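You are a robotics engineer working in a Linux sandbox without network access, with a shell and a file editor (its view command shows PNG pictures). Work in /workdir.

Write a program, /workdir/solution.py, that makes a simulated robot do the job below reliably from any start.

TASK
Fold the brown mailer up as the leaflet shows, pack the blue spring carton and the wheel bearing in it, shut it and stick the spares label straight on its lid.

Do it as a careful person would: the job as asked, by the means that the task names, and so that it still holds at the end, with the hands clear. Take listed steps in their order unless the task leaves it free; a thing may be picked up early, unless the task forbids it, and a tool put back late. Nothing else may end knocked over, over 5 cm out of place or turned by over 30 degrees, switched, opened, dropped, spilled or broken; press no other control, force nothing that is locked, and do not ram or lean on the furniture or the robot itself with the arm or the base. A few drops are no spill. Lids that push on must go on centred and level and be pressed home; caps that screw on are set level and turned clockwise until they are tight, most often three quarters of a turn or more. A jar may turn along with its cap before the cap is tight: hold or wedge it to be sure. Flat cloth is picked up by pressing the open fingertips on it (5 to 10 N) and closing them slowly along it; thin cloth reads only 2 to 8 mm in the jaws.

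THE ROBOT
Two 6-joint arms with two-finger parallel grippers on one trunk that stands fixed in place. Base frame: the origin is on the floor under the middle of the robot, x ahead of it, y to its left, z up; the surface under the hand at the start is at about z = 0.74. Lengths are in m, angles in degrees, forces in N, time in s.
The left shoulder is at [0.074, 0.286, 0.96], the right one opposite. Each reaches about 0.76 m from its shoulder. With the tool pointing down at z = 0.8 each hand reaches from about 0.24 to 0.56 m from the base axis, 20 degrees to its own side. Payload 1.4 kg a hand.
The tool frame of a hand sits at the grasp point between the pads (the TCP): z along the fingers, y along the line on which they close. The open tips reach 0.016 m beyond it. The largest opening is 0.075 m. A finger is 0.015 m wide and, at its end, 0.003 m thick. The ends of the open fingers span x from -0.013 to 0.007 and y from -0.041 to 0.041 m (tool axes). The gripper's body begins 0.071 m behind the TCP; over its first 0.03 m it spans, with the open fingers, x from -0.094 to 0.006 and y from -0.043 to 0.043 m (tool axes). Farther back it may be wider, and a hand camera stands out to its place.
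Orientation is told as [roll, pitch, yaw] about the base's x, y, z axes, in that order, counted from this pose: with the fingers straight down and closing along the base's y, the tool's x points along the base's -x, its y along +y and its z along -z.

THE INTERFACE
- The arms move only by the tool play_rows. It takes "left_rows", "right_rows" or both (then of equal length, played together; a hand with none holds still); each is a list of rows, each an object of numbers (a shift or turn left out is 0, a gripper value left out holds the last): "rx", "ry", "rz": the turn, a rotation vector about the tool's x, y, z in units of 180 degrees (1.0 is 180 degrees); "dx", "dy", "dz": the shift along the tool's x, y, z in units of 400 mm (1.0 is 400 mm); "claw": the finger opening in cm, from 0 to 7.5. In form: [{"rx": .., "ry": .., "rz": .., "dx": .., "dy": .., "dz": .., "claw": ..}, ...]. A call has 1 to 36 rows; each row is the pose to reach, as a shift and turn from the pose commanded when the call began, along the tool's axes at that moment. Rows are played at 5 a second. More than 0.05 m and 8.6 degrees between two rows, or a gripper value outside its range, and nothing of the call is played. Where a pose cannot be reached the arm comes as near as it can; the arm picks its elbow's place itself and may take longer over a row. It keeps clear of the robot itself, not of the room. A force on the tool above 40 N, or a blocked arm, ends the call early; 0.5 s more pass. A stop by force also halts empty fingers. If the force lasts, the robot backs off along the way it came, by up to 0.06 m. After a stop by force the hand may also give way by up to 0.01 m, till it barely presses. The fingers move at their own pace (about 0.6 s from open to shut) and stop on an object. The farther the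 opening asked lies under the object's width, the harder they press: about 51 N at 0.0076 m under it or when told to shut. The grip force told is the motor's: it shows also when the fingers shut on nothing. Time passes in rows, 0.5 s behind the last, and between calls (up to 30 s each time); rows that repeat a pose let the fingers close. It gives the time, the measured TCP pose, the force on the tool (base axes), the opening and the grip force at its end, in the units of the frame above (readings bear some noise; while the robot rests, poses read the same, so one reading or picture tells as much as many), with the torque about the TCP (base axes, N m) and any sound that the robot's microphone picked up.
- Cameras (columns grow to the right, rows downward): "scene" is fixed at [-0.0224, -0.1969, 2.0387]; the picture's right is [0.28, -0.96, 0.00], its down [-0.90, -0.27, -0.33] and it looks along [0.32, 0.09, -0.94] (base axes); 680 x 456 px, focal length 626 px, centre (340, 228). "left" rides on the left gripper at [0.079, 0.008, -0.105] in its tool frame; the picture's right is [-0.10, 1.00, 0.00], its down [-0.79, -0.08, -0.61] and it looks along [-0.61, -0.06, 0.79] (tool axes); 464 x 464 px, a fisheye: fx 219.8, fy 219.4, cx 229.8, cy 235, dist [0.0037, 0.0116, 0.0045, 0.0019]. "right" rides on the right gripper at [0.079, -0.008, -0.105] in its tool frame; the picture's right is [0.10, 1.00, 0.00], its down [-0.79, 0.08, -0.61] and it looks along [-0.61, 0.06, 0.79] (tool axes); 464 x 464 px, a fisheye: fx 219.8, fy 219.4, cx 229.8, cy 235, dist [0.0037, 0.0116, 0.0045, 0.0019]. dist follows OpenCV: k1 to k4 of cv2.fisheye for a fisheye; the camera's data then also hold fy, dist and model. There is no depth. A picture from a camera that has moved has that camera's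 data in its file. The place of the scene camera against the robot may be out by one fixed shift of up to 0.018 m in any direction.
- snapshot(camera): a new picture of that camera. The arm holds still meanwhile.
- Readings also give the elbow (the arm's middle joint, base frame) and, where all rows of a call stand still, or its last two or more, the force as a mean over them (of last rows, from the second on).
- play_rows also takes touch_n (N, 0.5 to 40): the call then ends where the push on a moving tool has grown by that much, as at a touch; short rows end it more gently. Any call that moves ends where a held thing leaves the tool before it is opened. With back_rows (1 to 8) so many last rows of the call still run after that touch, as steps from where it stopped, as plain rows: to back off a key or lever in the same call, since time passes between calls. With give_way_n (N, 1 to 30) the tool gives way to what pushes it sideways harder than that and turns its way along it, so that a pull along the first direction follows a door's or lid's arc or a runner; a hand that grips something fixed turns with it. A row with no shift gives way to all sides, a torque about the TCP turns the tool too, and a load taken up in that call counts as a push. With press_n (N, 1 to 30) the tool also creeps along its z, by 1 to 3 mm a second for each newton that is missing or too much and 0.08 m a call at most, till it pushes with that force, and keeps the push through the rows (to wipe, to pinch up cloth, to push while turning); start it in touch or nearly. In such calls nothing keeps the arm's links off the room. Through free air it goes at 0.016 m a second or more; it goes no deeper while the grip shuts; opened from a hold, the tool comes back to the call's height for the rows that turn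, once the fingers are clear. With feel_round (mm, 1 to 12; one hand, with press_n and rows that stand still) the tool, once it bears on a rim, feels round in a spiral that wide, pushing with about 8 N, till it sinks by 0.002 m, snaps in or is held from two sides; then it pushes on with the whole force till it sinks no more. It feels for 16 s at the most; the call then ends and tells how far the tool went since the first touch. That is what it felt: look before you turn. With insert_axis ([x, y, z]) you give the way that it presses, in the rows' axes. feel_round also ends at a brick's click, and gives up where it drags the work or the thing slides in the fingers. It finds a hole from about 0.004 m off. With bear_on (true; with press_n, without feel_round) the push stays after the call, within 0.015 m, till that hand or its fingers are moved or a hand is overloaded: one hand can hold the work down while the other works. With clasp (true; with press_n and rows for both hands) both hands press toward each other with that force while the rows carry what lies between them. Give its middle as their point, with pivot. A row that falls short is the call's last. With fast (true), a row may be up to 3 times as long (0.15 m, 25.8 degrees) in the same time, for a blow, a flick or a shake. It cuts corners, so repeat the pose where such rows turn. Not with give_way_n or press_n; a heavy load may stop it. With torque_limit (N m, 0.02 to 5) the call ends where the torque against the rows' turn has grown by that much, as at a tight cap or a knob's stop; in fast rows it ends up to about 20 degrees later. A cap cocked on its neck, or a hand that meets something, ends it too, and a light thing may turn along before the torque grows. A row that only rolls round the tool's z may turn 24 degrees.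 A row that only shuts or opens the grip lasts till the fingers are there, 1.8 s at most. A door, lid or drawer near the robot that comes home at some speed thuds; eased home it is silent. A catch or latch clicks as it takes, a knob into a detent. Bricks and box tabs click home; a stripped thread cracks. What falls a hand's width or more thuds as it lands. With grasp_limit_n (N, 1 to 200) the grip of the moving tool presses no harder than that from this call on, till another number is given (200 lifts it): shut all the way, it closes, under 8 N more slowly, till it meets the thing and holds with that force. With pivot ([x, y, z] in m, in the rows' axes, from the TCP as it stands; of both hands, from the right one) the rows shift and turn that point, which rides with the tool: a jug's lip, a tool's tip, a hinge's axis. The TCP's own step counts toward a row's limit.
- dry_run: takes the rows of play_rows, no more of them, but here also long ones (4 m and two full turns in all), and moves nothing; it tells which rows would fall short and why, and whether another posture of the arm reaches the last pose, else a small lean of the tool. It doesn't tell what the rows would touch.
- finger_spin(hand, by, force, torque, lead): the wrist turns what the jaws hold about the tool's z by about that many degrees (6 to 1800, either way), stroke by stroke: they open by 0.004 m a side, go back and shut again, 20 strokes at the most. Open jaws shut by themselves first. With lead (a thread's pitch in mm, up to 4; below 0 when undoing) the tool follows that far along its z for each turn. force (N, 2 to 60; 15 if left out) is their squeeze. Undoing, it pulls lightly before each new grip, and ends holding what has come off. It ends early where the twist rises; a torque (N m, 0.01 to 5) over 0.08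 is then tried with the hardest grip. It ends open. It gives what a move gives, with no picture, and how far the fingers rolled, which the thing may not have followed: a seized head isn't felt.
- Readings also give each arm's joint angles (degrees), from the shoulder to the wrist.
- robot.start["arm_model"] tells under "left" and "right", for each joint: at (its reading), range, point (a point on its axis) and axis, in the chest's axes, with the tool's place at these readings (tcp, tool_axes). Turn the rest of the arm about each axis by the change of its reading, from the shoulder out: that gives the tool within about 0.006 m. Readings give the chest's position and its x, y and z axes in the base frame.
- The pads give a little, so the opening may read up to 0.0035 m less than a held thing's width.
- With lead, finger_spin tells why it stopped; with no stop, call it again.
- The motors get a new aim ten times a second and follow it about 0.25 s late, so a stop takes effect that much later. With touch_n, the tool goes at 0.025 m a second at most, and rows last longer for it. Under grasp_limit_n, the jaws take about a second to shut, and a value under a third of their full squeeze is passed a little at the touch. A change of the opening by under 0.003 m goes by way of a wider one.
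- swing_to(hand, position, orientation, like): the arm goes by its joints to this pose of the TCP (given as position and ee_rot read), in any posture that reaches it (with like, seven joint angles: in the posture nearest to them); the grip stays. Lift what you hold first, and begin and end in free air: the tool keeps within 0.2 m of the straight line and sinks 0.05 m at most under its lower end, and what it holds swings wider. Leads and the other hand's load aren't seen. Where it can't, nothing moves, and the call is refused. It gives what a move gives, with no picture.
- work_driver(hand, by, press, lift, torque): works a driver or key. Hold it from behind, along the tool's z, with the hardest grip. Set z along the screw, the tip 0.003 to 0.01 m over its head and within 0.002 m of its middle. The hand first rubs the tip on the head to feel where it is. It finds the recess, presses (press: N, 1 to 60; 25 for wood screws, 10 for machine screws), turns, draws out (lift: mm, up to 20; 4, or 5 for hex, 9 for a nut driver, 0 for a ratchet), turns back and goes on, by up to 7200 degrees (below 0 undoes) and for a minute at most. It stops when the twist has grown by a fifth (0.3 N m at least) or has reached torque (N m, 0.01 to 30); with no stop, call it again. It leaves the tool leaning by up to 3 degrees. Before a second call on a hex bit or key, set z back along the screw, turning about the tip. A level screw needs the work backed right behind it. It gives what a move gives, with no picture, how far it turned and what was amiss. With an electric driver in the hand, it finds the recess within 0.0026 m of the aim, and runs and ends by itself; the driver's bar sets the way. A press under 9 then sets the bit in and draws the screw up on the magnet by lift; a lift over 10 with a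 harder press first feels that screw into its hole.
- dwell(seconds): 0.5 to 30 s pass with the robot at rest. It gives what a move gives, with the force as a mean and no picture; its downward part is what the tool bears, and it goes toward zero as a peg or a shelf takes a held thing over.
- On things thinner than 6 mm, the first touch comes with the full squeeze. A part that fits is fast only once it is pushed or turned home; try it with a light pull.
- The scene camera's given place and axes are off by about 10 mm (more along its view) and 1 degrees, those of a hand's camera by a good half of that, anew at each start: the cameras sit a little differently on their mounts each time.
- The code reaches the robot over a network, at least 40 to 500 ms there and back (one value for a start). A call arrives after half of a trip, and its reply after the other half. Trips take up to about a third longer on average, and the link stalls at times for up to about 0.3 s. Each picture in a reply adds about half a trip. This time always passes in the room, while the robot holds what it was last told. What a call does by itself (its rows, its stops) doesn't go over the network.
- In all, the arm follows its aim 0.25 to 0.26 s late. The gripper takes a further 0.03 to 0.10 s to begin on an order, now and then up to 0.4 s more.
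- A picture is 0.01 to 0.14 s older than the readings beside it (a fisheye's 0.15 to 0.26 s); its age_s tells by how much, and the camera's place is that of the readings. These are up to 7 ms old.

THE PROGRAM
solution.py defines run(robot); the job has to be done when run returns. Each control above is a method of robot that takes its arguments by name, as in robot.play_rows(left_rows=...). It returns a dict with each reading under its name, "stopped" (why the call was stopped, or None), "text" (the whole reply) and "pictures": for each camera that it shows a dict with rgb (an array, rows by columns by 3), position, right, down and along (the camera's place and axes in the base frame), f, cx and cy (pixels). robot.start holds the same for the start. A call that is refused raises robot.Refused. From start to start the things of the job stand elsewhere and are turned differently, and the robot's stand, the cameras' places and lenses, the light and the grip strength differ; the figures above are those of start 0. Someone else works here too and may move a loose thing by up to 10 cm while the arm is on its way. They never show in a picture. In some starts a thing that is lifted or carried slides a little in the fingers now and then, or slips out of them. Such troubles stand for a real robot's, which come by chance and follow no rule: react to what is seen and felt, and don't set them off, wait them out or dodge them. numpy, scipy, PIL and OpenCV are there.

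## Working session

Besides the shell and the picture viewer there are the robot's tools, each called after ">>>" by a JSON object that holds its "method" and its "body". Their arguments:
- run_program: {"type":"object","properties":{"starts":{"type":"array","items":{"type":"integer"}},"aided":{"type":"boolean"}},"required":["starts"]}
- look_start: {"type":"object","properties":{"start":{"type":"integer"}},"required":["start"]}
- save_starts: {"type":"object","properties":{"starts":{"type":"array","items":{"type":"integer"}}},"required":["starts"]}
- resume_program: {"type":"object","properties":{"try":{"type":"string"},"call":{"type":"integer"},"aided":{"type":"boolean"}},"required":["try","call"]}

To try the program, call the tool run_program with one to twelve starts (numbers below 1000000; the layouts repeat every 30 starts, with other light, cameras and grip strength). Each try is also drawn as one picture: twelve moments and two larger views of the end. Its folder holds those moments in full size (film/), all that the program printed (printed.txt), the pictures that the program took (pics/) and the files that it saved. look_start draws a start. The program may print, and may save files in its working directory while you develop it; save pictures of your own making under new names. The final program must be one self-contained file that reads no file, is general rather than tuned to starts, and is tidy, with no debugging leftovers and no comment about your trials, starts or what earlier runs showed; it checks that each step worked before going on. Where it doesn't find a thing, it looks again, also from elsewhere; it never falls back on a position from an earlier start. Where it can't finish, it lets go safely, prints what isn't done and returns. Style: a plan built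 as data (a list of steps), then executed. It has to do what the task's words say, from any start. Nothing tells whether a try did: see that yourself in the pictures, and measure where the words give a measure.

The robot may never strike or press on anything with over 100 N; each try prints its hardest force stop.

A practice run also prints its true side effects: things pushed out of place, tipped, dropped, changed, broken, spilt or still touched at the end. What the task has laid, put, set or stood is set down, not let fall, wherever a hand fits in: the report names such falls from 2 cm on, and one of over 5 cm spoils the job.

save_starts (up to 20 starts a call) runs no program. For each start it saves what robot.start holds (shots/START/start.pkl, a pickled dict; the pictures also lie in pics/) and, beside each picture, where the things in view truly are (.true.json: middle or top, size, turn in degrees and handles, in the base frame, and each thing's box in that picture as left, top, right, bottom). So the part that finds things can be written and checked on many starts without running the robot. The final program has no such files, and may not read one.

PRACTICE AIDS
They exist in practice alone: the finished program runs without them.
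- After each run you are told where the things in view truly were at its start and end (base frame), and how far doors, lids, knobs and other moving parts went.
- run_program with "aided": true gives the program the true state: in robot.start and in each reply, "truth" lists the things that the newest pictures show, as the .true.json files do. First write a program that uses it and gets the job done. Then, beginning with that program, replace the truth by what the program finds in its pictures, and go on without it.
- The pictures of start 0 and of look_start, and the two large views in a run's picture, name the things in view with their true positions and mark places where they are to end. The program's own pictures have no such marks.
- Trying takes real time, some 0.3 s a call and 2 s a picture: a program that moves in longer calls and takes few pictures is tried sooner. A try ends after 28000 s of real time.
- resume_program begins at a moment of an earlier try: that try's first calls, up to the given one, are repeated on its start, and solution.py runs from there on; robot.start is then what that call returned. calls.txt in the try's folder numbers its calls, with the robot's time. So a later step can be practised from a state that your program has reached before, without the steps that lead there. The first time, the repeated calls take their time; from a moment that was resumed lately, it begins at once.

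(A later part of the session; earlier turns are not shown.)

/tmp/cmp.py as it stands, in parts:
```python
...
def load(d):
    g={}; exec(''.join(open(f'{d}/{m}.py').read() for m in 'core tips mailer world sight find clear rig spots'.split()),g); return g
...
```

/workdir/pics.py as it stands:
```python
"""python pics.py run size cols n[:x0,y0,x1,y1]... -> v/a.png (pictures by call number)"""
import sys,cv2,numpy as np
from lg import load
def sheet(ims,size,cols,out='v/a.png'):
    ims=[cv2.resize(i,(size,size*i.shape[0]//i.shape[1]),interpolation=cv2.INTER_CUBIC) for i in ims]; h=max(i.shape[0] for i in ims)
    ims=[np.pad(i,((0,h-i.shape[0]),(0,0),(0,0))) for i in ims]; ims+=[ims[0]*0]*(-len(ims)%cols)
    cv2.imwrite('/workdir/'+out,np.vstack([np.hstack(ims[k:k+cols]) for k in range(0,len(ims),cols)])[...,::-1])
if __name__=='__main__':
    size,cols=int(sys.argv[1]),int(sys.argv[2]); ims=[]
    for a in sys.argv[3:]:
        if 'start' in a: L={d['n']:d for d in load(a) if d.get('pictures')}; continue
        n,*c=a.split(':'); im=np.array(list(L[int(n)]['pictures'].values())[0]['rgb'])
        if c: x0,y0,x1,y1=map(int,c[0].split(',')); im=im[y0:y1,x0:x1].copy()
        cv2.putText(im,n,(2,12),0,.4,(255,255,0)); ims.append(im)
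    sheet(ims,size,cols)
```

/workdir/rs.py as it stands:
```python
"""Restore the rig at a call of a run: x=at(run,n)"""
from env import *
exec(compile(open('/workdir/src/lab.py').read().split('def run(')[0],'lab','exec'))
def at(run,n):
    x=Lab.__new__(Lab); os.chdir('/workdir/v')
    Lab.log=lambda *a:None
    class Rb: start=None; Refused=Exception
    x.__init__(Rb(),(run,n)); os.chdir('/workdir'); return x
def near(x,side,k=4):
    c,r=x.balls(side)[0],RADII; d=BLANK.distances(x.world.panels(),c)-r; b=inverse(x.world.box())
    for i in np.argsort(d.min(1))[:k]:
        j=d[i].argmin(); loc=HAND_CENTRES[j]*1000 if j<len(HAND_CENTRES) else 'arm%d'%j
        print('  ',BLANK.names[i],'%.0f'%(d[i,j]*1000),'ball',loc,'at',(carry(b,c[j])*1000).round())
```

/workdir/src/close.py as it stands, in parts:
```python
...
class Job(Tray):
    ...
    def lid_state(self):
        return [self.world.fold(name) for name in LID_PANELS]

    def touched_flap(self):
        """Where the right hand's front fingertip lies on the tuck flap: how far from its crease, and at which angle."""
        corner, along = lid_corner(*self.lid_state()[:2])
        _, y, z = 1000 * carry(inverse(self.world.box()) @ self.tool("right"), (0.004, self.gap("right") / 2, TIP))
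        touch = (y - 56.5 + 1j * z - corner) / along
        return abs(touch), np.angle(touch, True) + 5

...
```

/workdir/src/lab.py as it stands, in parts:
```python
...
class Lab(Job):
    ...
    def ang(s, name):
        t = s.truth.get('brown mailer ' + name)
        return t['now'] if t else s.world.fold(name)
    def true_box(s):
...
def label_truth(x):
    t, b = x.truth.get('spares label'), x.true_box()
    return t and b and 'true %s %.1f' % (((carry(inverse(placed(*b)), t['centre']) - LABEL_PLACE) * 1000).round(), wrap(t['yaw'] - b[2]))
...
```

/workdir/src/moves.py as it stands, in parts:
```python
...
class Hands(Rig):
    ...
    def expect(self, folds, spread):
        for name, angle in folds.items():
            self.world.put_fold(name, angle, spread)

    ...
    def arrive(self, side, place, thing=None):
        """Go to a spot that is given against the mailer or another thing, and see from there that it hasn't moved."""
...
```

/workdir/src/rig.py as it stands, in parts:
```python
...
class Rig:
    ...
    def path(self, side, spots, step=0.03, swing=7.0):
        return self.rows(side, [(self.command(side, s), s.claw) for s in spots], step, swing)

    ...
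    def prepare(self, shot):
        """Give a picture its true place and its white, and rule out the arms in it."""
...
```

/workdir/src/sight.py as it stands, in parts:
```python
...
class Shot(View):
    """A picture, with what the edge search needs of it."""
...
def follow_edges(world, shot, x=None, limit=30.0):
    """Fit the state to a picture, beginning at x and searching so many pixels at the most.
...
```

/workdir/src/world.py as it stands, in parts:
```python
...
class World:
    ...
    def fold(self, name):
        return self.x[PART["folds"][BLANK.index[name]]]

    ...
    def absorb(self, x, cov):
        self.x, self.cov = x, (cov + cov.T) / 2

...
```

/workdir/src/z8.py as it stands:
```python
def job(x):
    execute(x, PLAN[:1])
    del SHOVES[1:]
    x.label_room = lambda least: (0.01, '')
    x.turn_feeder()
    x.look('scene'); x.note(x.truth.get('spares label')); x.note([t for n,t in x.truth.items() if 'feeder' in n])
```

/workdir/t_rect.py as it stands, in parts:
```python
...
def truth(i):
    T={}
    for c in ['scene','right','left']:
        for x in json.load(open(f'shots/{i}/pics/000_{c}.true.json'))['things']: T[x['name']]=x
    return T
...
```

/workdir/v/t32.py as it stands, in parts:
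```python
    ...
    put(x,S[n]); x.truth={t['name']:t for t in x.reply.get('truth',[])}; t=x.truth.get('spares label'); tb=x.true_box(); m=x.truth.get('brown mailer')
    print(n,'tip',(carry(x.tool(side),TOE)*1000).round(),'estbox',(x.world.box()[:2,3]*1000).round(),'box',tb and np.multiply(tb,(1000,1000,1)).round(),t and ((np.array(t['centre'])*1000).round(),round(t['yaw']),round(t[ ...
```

```bash
cd /workdir && cat > v/t73.py <<'E'
import sys; sys.path.insert(0,'/workdir')
from rs import *
for run,a,b in (('072_start324',478,506),('072_start303',475,500),('072_start317',440,464),('072_start305',408,445)):
    print(run); x=at(run,a); last=None; o=[]
    for r in load(run):
        if a<=r['n']<=b and 'truth' in r:
            x.truth={t['name']:t for t in r['truth']}; t=x.truth.get('spares label')
            if t:
                bb=x.true_box(); s='%s t%s z%s'%(x.label_truth() if bb else 'yaw%s'%t['yaw'],t['tilt'],t['foot_top_z'])
                if s!=last: o.append('%d:%s'%(r['n'],s.replace('true ',''))); last=s
    print(' | '.join(o))
E
python v/t73.py
```

```text
072_start324Traceback (most recent call last):
  File "/workdir/v/t73.py", line 9, in <module>
    bb=x.true_box(); s='%s t%s z%s'%(x.label_truth() if bb else 'yaw%s'%t['yaw'],t['tilt'],t['foot_top_z'])
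                                     ^^^^^^^^^^^^^
AttributeError: 'Lab' object has no attribute 'label_truth'. Did you mean: 'take_truth'?
```

```bash
cd /workdir && sed -i "s/x.label_truth() if bb/'%s %.1f' % (((carry(inverse(placed(*bb)), t['centre']) - LABEL_PLACE) * 1000).round(), wrap(t['yaw'] - bb[2])) if bb/" v/t73.py && python v/t73.py
```

```text
072_start324
478:[435.  -7.  24.] 35.0 t9 z[0.815, 0.838] | 479:[454. -43.  79.] 35.0 t42 z[0.85, 0.911] | 480:[11. -3. 67.] 2.8 t45 z[0.836, 0.901] | 482:[ 6. -6. 68.] 2.8 t45 z[0.838, 0.903] | 483:yaw-81.0 t45 z[0.838, 0.903] | 484:yaw-80.0 t45 z[0.82, 0.885] | 485:yaw-80.0 t45 z[0.815, 0.88] | 486:yaw-80.0 t45 z[0.813, 0.879] | 487:yaw-80.0 t12 z[0.801, 0.828] | 490:[ 4.  4. 12.] 3.8 t12 z[0.801, 0.828] | 492:[ 4.  4. 12.] 3.8 t12 z[0.8, 0.828] | 493:[ 4. -0. 10.] 4.8 t18 z[0.8, 0.825] | 494:[ 4. -3. -2.] 4.8 t1 z[0.799, 0.802] | 495:[ 4. -3. -1.] 4.8 t1 z[0.799, 0.802] | 497:[ 4. -3. -2.] 4.8 t2 z[0.798, 0.802]
072_start303
475:[327. -11.  23.] 22.1 t3 z[0.815, 0.835] | 476:[339. -53.  73.] 23.1 t43 z[0.844, 0.906] | 477:[48. -1. 61.] -3.6 t46 z[0.831, 0.895] | 478:yaw-83.0 t46 z[0.831, 0.895] | 479:yaw-80.0 t46 z[0.836, 0.899] | 481:yaw-80.0 t46 z[0.814, 0.877] | 482:yaw-80.0 t46 z[0.812, 0.875] | 483:yaw-80.0 t45 z[0.815, 0.878] | 484:yaw-80.0 t9 z[0.801, 0.826] | 486:yaw-80.0 t8 z[0.802, 0.826] | 487:[ 7.  1. 12.] -0.6 t8 z[0.802, 0.826] | 489:[ 7.  1. 11.] -0.6 t11 z[0.8, 0.826] | 490:[ 7. -1.  6.] -0.3 t11 z[0.8, 0.816] | 491:[ 7. -2. -1.] -0.3 t2 z[0.8, 0.802] | 494:[ 7. -2. -2.] -0.3 t2 z[0.798, 0.802]
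072_start317
440:[  6. -14.  68.] -1.1 t45 z[0.838, 0.902] | 441:yaw-80.0 t45 z[0.838, 0.902] | 442:yaw-80.0 t45 z[0.839, 0.903] | 444:yaw-80.0 t45 z[0.816, 0.88] | 446:yaw-80.0 t45 z[0.817, 0.88] | 447:yaw-80.0 t16 z[0.801, 0.83] | 450:[ 3. -4. 14.] -1.1 t16 z[0.801, 0.83] | 452:[ 3. -4. 13.] -1.1 t19 z[0.8, 0.83] | 453:[ 3. -4. 13.] -1.1 t22 z[0.8, 0.83] | 454:[ 3. -6.  7.] -1.1 t12 z[0.8, 0.819] | 455:[ 3. -8. -2.] -1.1 t1 z[0.799, 0.802] | 457:[ 3. -8. -2.] -1.0 t2 z[0.797, 0.802]
072_start305
408:[ 204. -154.   72.] -33.4 t41 z[0.845, 0.903] | 409:[ 7. -3. 64.] 0.6 t43 z[0.836, 0.896] | 413:[ 7. -3. 45.] 0.6 t43 z[0.817, 0.877] | 414:[ 4. -6. 43.] 0.6 t44 z[0.815, 0.876] | 415:[ 3. -7. 43.] 0.6 t44 z[0.815, 0.875] | 416:[ 2.  1. 14.] 0.6 t16 z[0.801, 0.83] | 421:[ 2.  0. 13.] 0.6 t16 z[0.801, 0.829] | 422:[ 4. -6. 59.] 0.6 t43 z[0.831, 0.891] | 424:[ 4. -6. 59.] 0.6 t43 z[0.831, 0.892] | 425:[ 1. -3. 67.] -3.4 t43 z[0.839, 0.899] | 427:[ 1. -3. 45.] -3.4 t44 z[0.816, 0.877] | 428:[-2. -4. 45.] -3.4 t43 z[0.817, 0.877] | 429:[-1. -8. 42.] -3.4 t44 z[0.814, 0.874] | 430:[-2.  1. 13.] -3.4 t16 z[0.801, 0.829] | 432:[-2.  1. 13.] -3.4 t15 z[0.801, 0.829] | 433:[-2.  1. 13.] -3.4 t16 z[0.801, 0.829] | 434:[-2.  1. 13.] -3.4 t15 z[0.801, 0.829] | 435:[-2.  1. 13.] -3.4 t20 z[0.8, 0.829] | 436:[-2. -1.  9.] -3.2 t13 z[0.8, 0.822] | 437:[-2. -3.  4.] -3.2 t7 z[0.8, 0.812] | 438:[-2. -3.  1.] -3.2 t6 z[0.8, 0.805] | 439:[-2. -3. -1.] -3.2 t2 z[0.8, 0.802] | 440:[-2. -3. -2.] -3.2 t2 z[0.798, 0.802]
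```

```bash
cd /workdir && awk '($1>=247 && $1<=256)||($1>=316 && $1<=326)' runs/072_start303/notes.txt | cut -c1-150; echo; awk '($1>=314 && $1<=325)' runs/072_start300/notes.txt | cut -c1-150; echo; awk '($1>=28 && $1<=37)' runs/072_start324/notes.txt | cut -c1-150
```

```text
247 pinch_s R[96 -9 6]g14/2F[-3 0 3] riw=109
248 pinch_s R[92 -4 12]g13/0F[0 0 -1]
249 pinch_s R[93 -4 12]g9/17F[0 -1 0] riw=111
249 TIGHT r -6 softness insist
250 pinch_s R[94 -9 6]g9/16F[-4 2 13] rwt=72 riw=108
251 !! stopped in the force on the tool passed its limit at 40 N (the readings
252 heed L[-33 31 192]g2/51F[0 4 6] bw=88 tf=44 rwt=78 riw=101 box 448 147 -92
252 pinch_s R[93 -6 5]g13/0F[1 0 0]
253 pinch_s R[94 -8 8]g13/0F[0 -1 -1] rwt=80
254 pinch_s R[93 -9 8]g9/24F[-1 1 0]
255 pinch_s R[93 -9 8]g13/0F[-1 1 -1]
256 !! stopped in the held thing left the tool; the commanded pose is now the
316 pinch_s L[-90 -6 14]g14/0F[-1 -1 -1]
317 !! stopped in the held thing left the tool; the commanded pose is now the
318 heed R[90 -26 29]g9/32F[3 -1 9] liw=110
318 pinch_s L[-90 -7 14]g9/18F[0 -1 -1]
319 pinch_s L[-90 -7 14]g9/17F[1 1 -1]
319 TIGHT l 1 softness insist
320 pinch_s L[-93 -12 9]g9/17F[2 1 13] lwt=72 liw=108
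321 !! stopped in the force on the tool passed its limit at 40 N (the readings
322 heed R[89 -26 29]g9/31F[0 2 9] lwt=79 liw=100
322 pinch_s L[-92 -16 5]g13/0F[1 0 0]
323 pinch_s L[-93 -14 7]g13/0F[0 0 -2]
324 pinch_s L[-92 -14 8]g9/25F[1 0 0] click, click
325 pinch_s L[-95 -19 5]g17/0F[0 -1 1]
326 roll_si L[-95 -15 8]g34/0F[0 -1 0]

314 hold_do R[90 -23 29]g9/32F[0 -1 0]
315 let_go R[91 -59 71]g36/0F[-2 2 -1] riw=98
316 ## t763 pack the carton
316 chose grip_for (0 -35.0) 19 left wall top
318 look l 0 0.00 0 LOST [0 0 0] dbox -8 10 1.9
318 see carton l [-23. 8.] 2
319 take L[-438 32 4]g74/0F[0 0 1] bw=86 rwt=80 riw=99
320 take L[-439 30 4]g45/28F[0 0 1]
321 take L[-436 25 33]g45/29F[0 0 -1]
322 !! stopped in the held thing left the tool; the commanded pose is now the
322 None L[-227 8 39]g6/0F[-2 -1 -1]
322 ## t776 Trouble while trying to pack the carton: the carton isn't in the hand
323 back_of L[-224 -16 84]g0/39F[1 1 -1]
325 look s 160 0.99 1 dbox -9 9 1.9
325 see carton s [-20. 11.] 2
325 see bearing s [-22. 13.]
325 see feeder s [5. 10.] 2
325 see leaflet s (0.66 -0.11 4)
325 ## t780 pack the carton
325 chose grip_for (0 -35.0) 19 left wall top

28 see carton l [-1. -2.] -1
28 ## t50 get the bearing out of the way
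28 chose grip_for (345 -22) 58 softness
28 chose free_place (0.52 0.53 42) 38 carton
30 look l 118 0.98 1 [1 0 0] dbox -2 -3 0.0
30 see bearing l [-3. -3.]
31 take L[118 -181 7]g74/0F[1 0 1]
32 take L[119 -181 4]g0/44F[0 0 0]
33 take L[121 -180 35]g0/43F[1 0 -1]
33 ## t62 Trouble while trying to get the bearing out of the way: the bearing isn't in the hand
34 back_of L[137 -174 83]g0/44F[-2 0 0]
36 look s 214 0.98 0 dbox -2 -3 -0.1
36 see carton s [-3. -1.] -0
36 see bearing s [-3. -3.]
36 see feeder s [0. -3.] 1
36 see leaflet s (0.78 -0.10 7)
36 ## t67 get the bearing out of the way
36 chose grip_for (0 -22) 58 softness
36 chose free_place (0.52 0.53 27) 39 carton
```

```bash
cd /workdir && python - <<'E'
from rs import *
for r in load('072_start324'):
    if 28<=r['n']<=37 and 'truth' in r:
        print(r['n'],r['what'],[t['centre'] for t in r['truth'] if 'bearing' in t['name']],np.round(r.get('left_position',0),3),r.get('left_finger_gap'))
E
awk '($1>=125 && $1<=150)' runs/072_start313/notes.txt | cut -c1-130 | grep -v 'see \|scoop\|prise'
```

```text
28 snapshot [[0.513, 0.194, 0.748]] 0 None
29 play_rows [[0.513, 0.194, 0.748]] [0.509 0.197 0.817] 0.0737
30 snapshot [[0.513, 0.194, 0.748]] 0 None
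31 play_rows [[0.468, 0.252, 0.748]] [0.508 0.195 0.763] 0.0737
32 play_rows [[0.468, 0.252, 0.748]] [0.507 0.195 0.761] 0.0002
33 play_rows [[0.468, 0.252, 0.748]] [0.505 0.196 0.792] 0.0002
34 play_rows [[0.468, 0.252, 0.748]] [0.489 0.2   0.839] 0.0002
35 play_rows [[0.468, 0.252, 0.748]] [0.334 0.502 0.958] 0.0002
36 snapshot [[0.468, 0.252, 0.748]] 0 None
37 play_rows [[0.468, 0.252, 0.748]] [0.463 0.251 0.816] 0.074
125 look r 111 0.98 2 [0 -1 -2] dbox -10 -9 -1.5
127 look r 108 0.99 3 [0 0 0] dbox -10 -9 -1.5
132 look r 120 0.98 4 [2 -14 0] dbox -10 -11 -1.7
132 ## t294 stand the front wall up
132 chose front_way (left front wall -1 -25 0 0.0) 25 back wall
135 look l 149 0.97 2 [-2 0 0] dbox -9 -11 -1.5
136 grasp L[-3 -80 17]g30/0F[0 -1 0]
137 grasp L[-3 -78 21]g2/58F[1 -1 0] fw=35 box 426 85 -29
138 bend L[4 -27 24]g2/58F[-4 0 8] fw=141 bw=2 lfe=-8 rfe=-8 box 434 81 -29 tilt2
139 dwell fw=144 bw=0 lfe=-17 rfe=-17
140 bend L[1 -57 33]g2/58F[-3 1 1] fw=88 lfe=-6 rfe=-6 box 429 81 -30
141 release L[-3 -58 72]g36/0F[-1 0 -1] fw=86
143 look s 283 1.00 2 dbox -8 -10 -1.1
143 ## t356 stand the back wall up
143 chose back_way None 2 none
143 ## t356 Trouble while trying to stand the back wall up: there is no room to raise the back wall
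144 look s 283 1.00 0 dbox -8 -10 -1.1
144 chose back_way None 2 none
144 chose drag_way 3 full stretch
144 chose back_way None 2 none
144 ## t356 draw the blank to where there is room
144 chose drag_way 3 full stretch
146 look l 101 0.95 1 [0 1 0] dbox -8 -11 -1.1
147 grasp L[-37 248 16]g31/0F[0 1 -1]
148 grasp L[-36 247 18]g2/58F[-1 -1 0] tf=37
149 drag L[-67 222 24]g2/58F[-1 -2 2] l=2 tf=43 box 410 68 -26
150 release L[-35 278 56]g36/0F[0 0 0] tf=36
```

```bash
cd /workdir && awk '($1>=432 && $1<=512)' runs/069_start32/notes.txt | grep -v 'see \|prop_ba\|TIGHT' | cut -c1-120
```

```text
432 hold_do L[-49 40 191]g2/58F[1 0 0]
433 let_go L[-51 1 229]g56/0F[1 1 0]
435 look s 76 0.95 1 dbox -15 2 0.3
437 look r 75 0.94 2 [0 2 0] dbox -16 2 1.0
438 trace R[0 79 194]g57/0F[0 1 0]
439 trace R[0 76 200]g57/0F[-2 5 1]
440 trace R[1 73 200]g57/0F[-1 3 1]
441 trace R[0 50 193]g57/0F[-2 4 2] l=9 tf=59
442 trace R[0 28 179]g57/0F[-2 3 3] l=14 tf=74
443 trace R[0 3 156]g57/0F[0 2 3] bw=91 l=23 tf=84
444 look r 65 0.94 2 [0 2 0] dbox -18 2 0.6
446 look l 47 0.98 4 [-1 -3 0] dbox -16 2 0.6
448 trace L[10 121 12]g74/0F[0 3 -1]
449 trace L[10 121 13]g74/0F[1 4 -2]
450 trace L[10 121 14]g74/0F[1 3 -1]
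451 trace L[9 121 6]g74/0F[-2 -2 11]
452 trace R[0 -14 132]g46/1F[1 -3 3] l=34 tf=87
453 look r 30 0.86 0 [1 -1 0] dbox -14 3 0.4
454 trace R[1 -25 111]g45/2F[-1 0 3] l=49 tf=89
455 look r 40 0.60 2 LOST [0 0 0] dbox -15 3 0.5 l-5 tf+8
455 ## t1068 Trouble while trying to shut the lid: the tuck flap doesn't follow the finger
456 back_of R[-3 -31 112]g45/1F[2 -3 2] l=51 tf=80
457 back_of R[-3 -31 111]g70/0F[1 -2 1] l=48 tf=75
458 back_of R[24 -32 144]g70/0F[0 0 0] l=31 tf=50
460 back_of L[-18 116 44]g74/0F[1 2 -2] l=26 box 413 30 -83
462 look s 182 0.99 2 dbox -15 2 0.4
462 ## t1086 shut the lid
463 look s 179 0.99 0 dbox -15 2 0.4
465 look r 67 0.93 2 [0 1 -1] dbox -15 2 0.4
466 trace R[0 -2 177]g66/0F[-1 2 1]
467 trace R[0 -2 177]g66/0F[0 1 0]
468 trace R[0 -2 177]g66/0F[0 -1 0]
469 trace R[0 -12 154]g66/0F[0 1 2] l=35 tf=59
470 trace R[1 -20 136]g66/0F[0 0 3] l=41 tf=68
471 trace R[2 -19 129]g66/1F[1 -3 3] tf=75
472 look r 67 0.68 0 LOST [0 0 0] dbox -15 2 0.4 tf+9
474 look l 45 0.98 1 [0 1 0] dbox -15 2 0.5 tf+9
476 trace L[9 120 11]g74/0F[1 3 -1]
477 trace L[10 120 11]g74/0F[0 2 -2]
478 trace L[10 120 12]g74/0F[0 2 -1]
479 trace L[8 120 6]g74/0F[-1 -1 10]
480 trace R[-1 -22 118]g54/1F[1 -4 2] l=46 tf=80
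481 look r 33 0.46 2 LOST [0 0 0] dbox -16 2 0.4 l-7 tf+14
481 ## t1118 Trouble while trying to shut the lid: the tuck flap doesn't follow the finger
482 back_of R[23 -25 152]g54/0F[0 -3 -2] l=34 tf=57
484 back_of L[-19 117 47]g74/0F[0 1 0] l=26 tf=50 box 408 31 -79
486 look s 177 0.99 3 dbox -15 2 0.2
486 ## t1132 shut the lid
487 look s 175 0.99 0 dbox -15 2 0.3
489 look l 45 0.96 1 [0 1 0] dbox -15 2 0.5 rlw+8
491 trace L[9 119 14]g74/0F[1 3 -1]
492 trace L[10 119 14]g74/0F[-1 2 2]
493 trace L[13 118 14]g74/0F[0 2 0]
494 trace L[10 120 8]g74/0F[0 2 13]
496 look r 36 0.95 0 [1 1 0] dbox -15 3 0.5 rlw+8
497 trace R[-1 0 176]g66/0F[-1 3 0]
498 trace R[0 0 176]g66/0F[0 1 -1]
499 trace R[1 -2 176]g66/0F[-1 2 1]
500 trace R[1 -19 150]g66/0F[1 -1 0] l=37 tf=58
501 trace R[1 -23 135]g66/0F[0 1 2] l=42 tf=68
502 trace R[2 -22 124]g66/1F[0 -1 3] l=44 tf=77
503 look r 38 0.54 1 LOST [0 0 0] dbox -15 3 0.4 tf+6 rlw+8
503 ## t1163 Trouble while trying to shut the lid: the tuck flap doesn't follow the finger
504 back_of R[27 -27 158]g66/0F[-1 0 -1] l=26 tf=50
506 back_of L[-16 117 48]g74/0F[1 -1 -3] box 400 30 -75
508 look s 157 0.99 3 dbox -14 2 0.4
508 ## t1177 shut the lid
509 look s 154 0.99 0 dbox -14 2 0.4
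511 look l 48 0.96 1 [0 1 0] dbox -15 2 0.3 rlw+11
```

```bash
cd /workdir && python ov.py 400 3 069_start32 453 455 472 481 503 072_start300 $(awk '/## .*shut the lid/{f=1} f&&/look r/{print $1}' runs/072_start300/notes.txt | sed -n 4p); for r in runs/072_start3*/ runs/069_start*/; do awk '/## .*shut the lid/{f=1} /## .*take the label/{f=0} f&&/look r/{printf "%s/%s ", $4,$5} END{print ""}' $r/notes.txt; done | cut -c1-170
```

```text
75/0.99 84/0.98 65/0.97 64/0.97 59/0.98 76/0.97 62/0.97 40/0.98 45/0.90 39/0.97 79/0.99 
76/0.96 87/0.99 55/0.98 64/0.96 56/0.93 65/0.98 73/0.97 79/0.99 72/0.99 63/0.98 84/0.99 
85/0.99 100/0.98 78/0.97 80/0.94 69/0.99 95/0.99 91/0.99 79/0.98 77/0.99 87/0.99 
60/0.81 92/0.98 68/0.96 77/0.99 90/0.98 84/0.98 57/0.98 74/0.99 92/0.99 
81/0.95 97/0.99 69/0.96 77/0.99 65/0.98 69/0.99 88/0.99 68/0.99 66/0.99 85/0.99 

85/0.98 82/0.98 52/0.96 70/0.96 66/0.99 71/0.97 80/0.98 75/0.99 58/0.97 54/0.98 83/0.99 
78/0.99 89/0.99 63/0.98 59/0.95 38/0.88 77/0.99 63/0.98 52/0.98 83/0.99 
72/0.96 82/0.98 49/0.98 66/0.99 64/0.98 85/0.99 73/0.99 72/0.99 59/0.95 80/0.99 
79/0.99 98/0.98 65/0.97 75/0.99 75/0.97 72/0.99 98/0.99 83/0.99 85/0.99 
73/0.99 94/0.99 61/0.95 69/0.99 57/0.98 73/0.99 68/0.99 62/0.98 34/0.77 36/0.86 83/0.99 
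54/0.95 74/0.97 37/0.97 54/0.98 32/0.78 50/0.89 53/0.98 46/0.94 74/0.99 
66/0.96 76/0.97 50/0.98 52/0.98 70/0.92 64/0.98 83/0.99 76/0.99 61/0.98 55/0.95 80/0.99 
63/0.97 81/0.98 47/0.96 67/0.97 82/0.96 79/0.98 67/0.99 65/0.94 56/0.97 85/0.96 
66/0.92 87/0.98 60/0.98 65/0.97 55/0.93 58/0.97 59/0.98 57/0.97 60/0.98 49/0.98 28/0.85 80/0.99 

93/0.95 85/0.98 55/0.96 71/0.97 69/0.99 90/0.98 94/0.98 79/0.99 69/0.99 90/0.99 
82/0.99 95/0.99 67/0.99 63/0.98 61/0.98 58/0.98 60/0.98 62/0.98 48/0.98 81/0.99 
93/0.99 80/0.99 55/0.98 70/0.99 59/0.98 63/0.97 72/0.99 67/0.99 53/0.98 86/0.99 
75/0.97 93/0.99 66/0.97 64/0.96 75/0.99 74/0.99 72/0.99 57/0.98 42/0.98 85/0.99 
75/0.94 65/0.94 30/0.86 40/0.60 67/0.93 67/0.68 33/0.46 36/0.95 38/0.54 42/0.93 40/0.91 40/0.89 40/0.95 56/0.97 64/0.96 87/0.99 81/0.98 77/0.99 65/0.97 67/0.93 
95/0.99 94/0.98 64/0.97 62/0.98 85/0.98 63/0.97 65/0.98 52/0.98 57/0.98 58/0.95 83/0.99 
70/0.96 74/0.94 39/0.85 36/0.86 56/0.93 50/0.98 60/0.98 58/0.98 47/0.98 71/0.99 
86/0.99 96/0.99 69/0.99 73/0.99 59/0.97 61/0.98 63/0.98 65/0.98 75/0.99 86/0.99 
```

View /workdir/v/a.png

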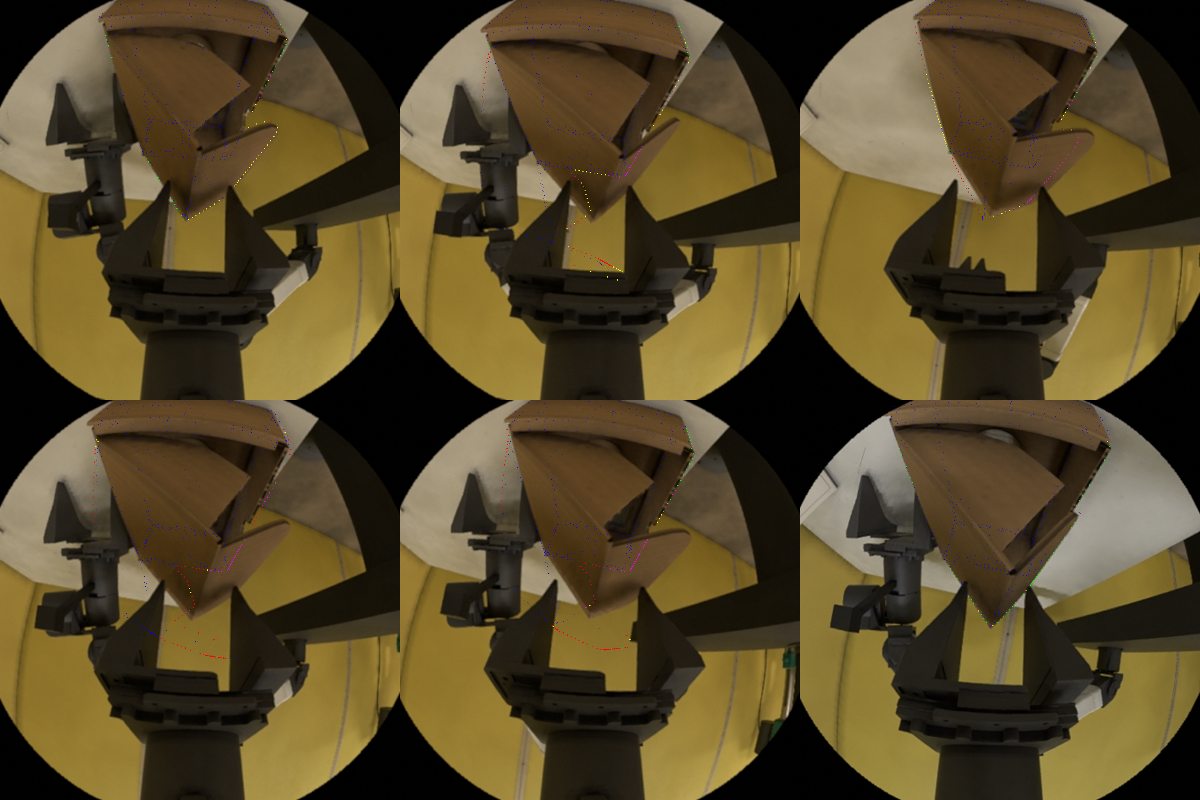

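```bash
cd /workdir && sed -n '/^def follow_edges/,/^def silh/p' src/sight.py; cat > v/t74.py <<'E'
import sys; sys.path.insert(0,'/workdir')
from rs import *
from copy import deepcopy
for run,ns in (('069_start32',(453,455,472,481,503)),):
  L={r['n']:r for r in load(run) if r.get('pictures')}
  for n in ns:
    o=[]
    for off in (0,6,-6,12):
        x=at(run,n-1); x.note=lambda *a:None; x.truth={t['name']:t for t in L[n]['truth']}
        sh=Shot(L[n]['pictures']['right'],'right',x.world); x.world.arrive(sh); x.prepare(sh)
        l0=x.world.fold('lid')
        x.expect({'lid':l0+off},4); x.expect({'tuck flap':x.touched_flap()[1]},5); p=x.lid_state()
        f=follow_edges(x.world,sh); x.world.absorb(f.x,f.cov)
        o.append('[%.0f %.0f] n%d s%.2f u%.0f -> %+.0f %+.0f'%(p[1],p[2],f.count,f.share,f.surprise,x.world.fold('lid')-x.ang('lid'),x.world.fold('tuck flap')-x.ang('tuck flap')))
    print(n,'true %.0f %.0f'%(x.ang('lid'),x.ang('tuck flap')),*o,sep=' | ')
E
python v/t74.py
```

```text
def follow_edges(world, shot, x=None, limit=30.0):
    """Fit the state to a picture, beginning at x and searching so many pixels at the most.

    The fit tells how many edge points agree, their share of those that agree or disagree, and how unlikely the change is.
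    """
    x = world.x.copy() if x is None else x.copy()
    twists = world.twists(shot, x)
    for _ in range(7):
        edges = Edges(world, shot, x)
        if len(edges.owner) < 8:
            return Fit(world.x, world.cov, 0, 0.0, 0.0)
        jac = edges.jacobian(twists)
        doubt = np.sqrt(np.maximum(np.einsum("ni,ni->n", jac @ world.cov, jac), 0))
        reach = np.clip(2.5 * doubt + 2, 2.5, limit)
        offsets, found = edges.search(shot, reach)
        target, change = offsets + jac @ (x - world.x), x - world.x
        for scale in (1.0, 0.5, 0.25, 0.15, 0.15):
            weights = found / (1 + ((target - jac @ change) / np.maximum(0.7, scale * reach)) ** 2) / 1.5 ** 2
            cov = world.posterior(jac, weights)
            change = cov @ (jac.T * weights) @ target
        x, limit = world.x + change, max(3.0, min(limit, reach.max()) * 0.6)
    agree = found & (np.abs(target - jac @ change) < 1.2)
    inner, outer = sample(shot.card, edges.pixels + edges.across * [[[-2.0]], [[4.0]]])
    disagree = ~agree & ((inner < -0.5) | (outer > 0.5))
    share = agree.sum() / (agree.sum() + disagree.sum() + 1)
    return Fit(x, cov, agree.sum(), share, change @ np.linalg.solve(world.cov, change))
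453 | true 34 87 | [36 88] n30 s0.86 u1 -> -0 -1 | [42 76] n28 s0.44 u4 -> +1 -11 | [30 95] n30 s0.48 u2 -> -1 +8 | [48 49] n30 s0.50 u11 -> +1 -38
455 | true 49 89 | [44 97] n37 s0.58 u2 -> -0 +5 | [50 91] n38 s0.54 u6 -> +2 +13 | [38 102] n34 s0.54 u5 -> -3 +16 | [56 81] n43 s0.62 u2 -> +2 -8
472 | true 42 75 | [40 83] n66 s0.67 u2 -> +0 +9 | [46 73] n69 s0.96 u2 -> +0 -2 | [34 91] n68 s0.63 u6 -> -0 +16 | [52 55] n65 s0.65 u6 -> +1 -20
481 | true 46 80 | [39 93] n32 s0.45 u3 -> -1 +13 | [45 86] n31 s0.47 u1 -> +0 +6 | [33 99] n33 s0.46 u9 -> -1 +19 | [51 74] n30 s0.52 u2 -> +1 -6
503 | true 44 77 | [43 82] n36 s0.51 u1 -> +1 +6 | [49 71] n39 s0.91 u2 -> +2 -2 | [37 90] n36 s0.47 u4 -> -0 +14 | [55 54] n37 s0.53 u5 -> +3 -23
```

```bash
cd /workdir && sed -n '/    def search(self, shot/,/^def follow/p' src/sight.py; sed -n 1,12p src/sight.py; grep -n "def fold\|def put_fold\|def absorb\|def loosened" -A5 src/world.py | head -40
```

```text
    def search(self, shot, reach):
        """How far across each edge the picture has it (pixels), and whether it was found."""
        ticks = np.arange(-np.ceil(reach.max()) - 3, np.ceil(reach.max()) + 3.01, 0.5)
        at = self.pixels[:, None] + self.across[:, None] * ticks[:, None]
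        paleness, redness, light = (sample(layer, at) for layer in (shot.paleness, shot.redness, shot.light))
        ticks, step = ticks[6:-6], paleness[:, 8:-4] - paleness[:, 4:-8]
        inner, outer, contrast = redness[:, 1:-11], redness[:, 11:-1], light[:, 12:] / (light[:, :-12] + 1)
        score = step * (inner > 0.11) * (outer < np.minimum(inner - 0.07, 0.15)) * (contrast > 0.6) * (contrast < 5)
        score *= np.abs(ticks) <= reach[:, None]
        best = np.clip((score * np.exp(-0.5 * (ticks / reach[:, None]) ** 2)).argmax(1), 1, len(ticks) - 2)
        rows = np.arange(len(best))
        before, peak, after = (step[rows, best + k] for k in (-1, 0, 1))
        found = (score[rows, best] > 10) & (peak >= np.maximum(before, after) - 1)
        return ticks[best] + 0.5 * np.clip(0.5 * (before - after) / (before - 2 * peak + after - 1e-6), -1, 1), found


def silhouette(shot, panels):
    """The pixels that the mailer covers."""
    local = carry(inverse(shot.pose), BLANK.rim(panels))
    pixels = np.round(np.clip(shot.pixels(local), -500, 1200) * 4).astype(np.int32)
    outline = np.zeros(shot.light.shape, "f4")
    for k in range(len(BLANK.names)):
        rim = pixels[(BLANK.owner == k) & (local[:, 2] > 0)]
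        if len(rim) > 2:
            cv2.fillPoly(outline, [rim], 1, shift=2)
    return outline


Fit = namedtuple("Fit", "x cov count share surprise")


def follow_edges(world, shot, x=None, limit=30.0):


# ------------------------------------------------- following the mailer's edges

CHROMA = 3.0


class Shot(View):
    """A picture, with what the edge search needs of it."""

    def __init__(self, data, camera, world):
        super().__init__(data)
45:    def fold(self, name):
46-        return self.x[PART["folds"][BLANK.index[name]]]
47-
48-    def forget(self, entries, values, spreads):
49-        self.x[entries] = values
50-        self.cov[entries, :] = self.cov[:, entries] = 0.0
--
66:    def loosened(self, shift, spin, bend, side=None):
67-        """A twin that is less sure of the mailer, and of one arm's place in its present posture."""
68-        twin = copy(self)
69-        twin.cov = self.cov.copy()
70-        twin.loosen_box(shift, spin)
71-        twin.loosen_folds(bend)
--
82:    def put_fold(self, name, angle, spread):
83-        self.forget(PART["folds"][[BLANK.index[name]]], angle, spread)
84-
85-    def joint_error(self, side, q, v):
86-        return v[OFFSET] + v[SAG] * self.chains[side].weight_torque(q)
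87-
--
143:    def absorb(self, x, cov):
144-        self.x, self.cov = x, (cov + cov.T) / 2
145-
146-    def see_fingertips(self, shot):
147-        """Fix a hand camera's place on its mount from the open fingertips in its picture."""
148-        side = shot.camera
```

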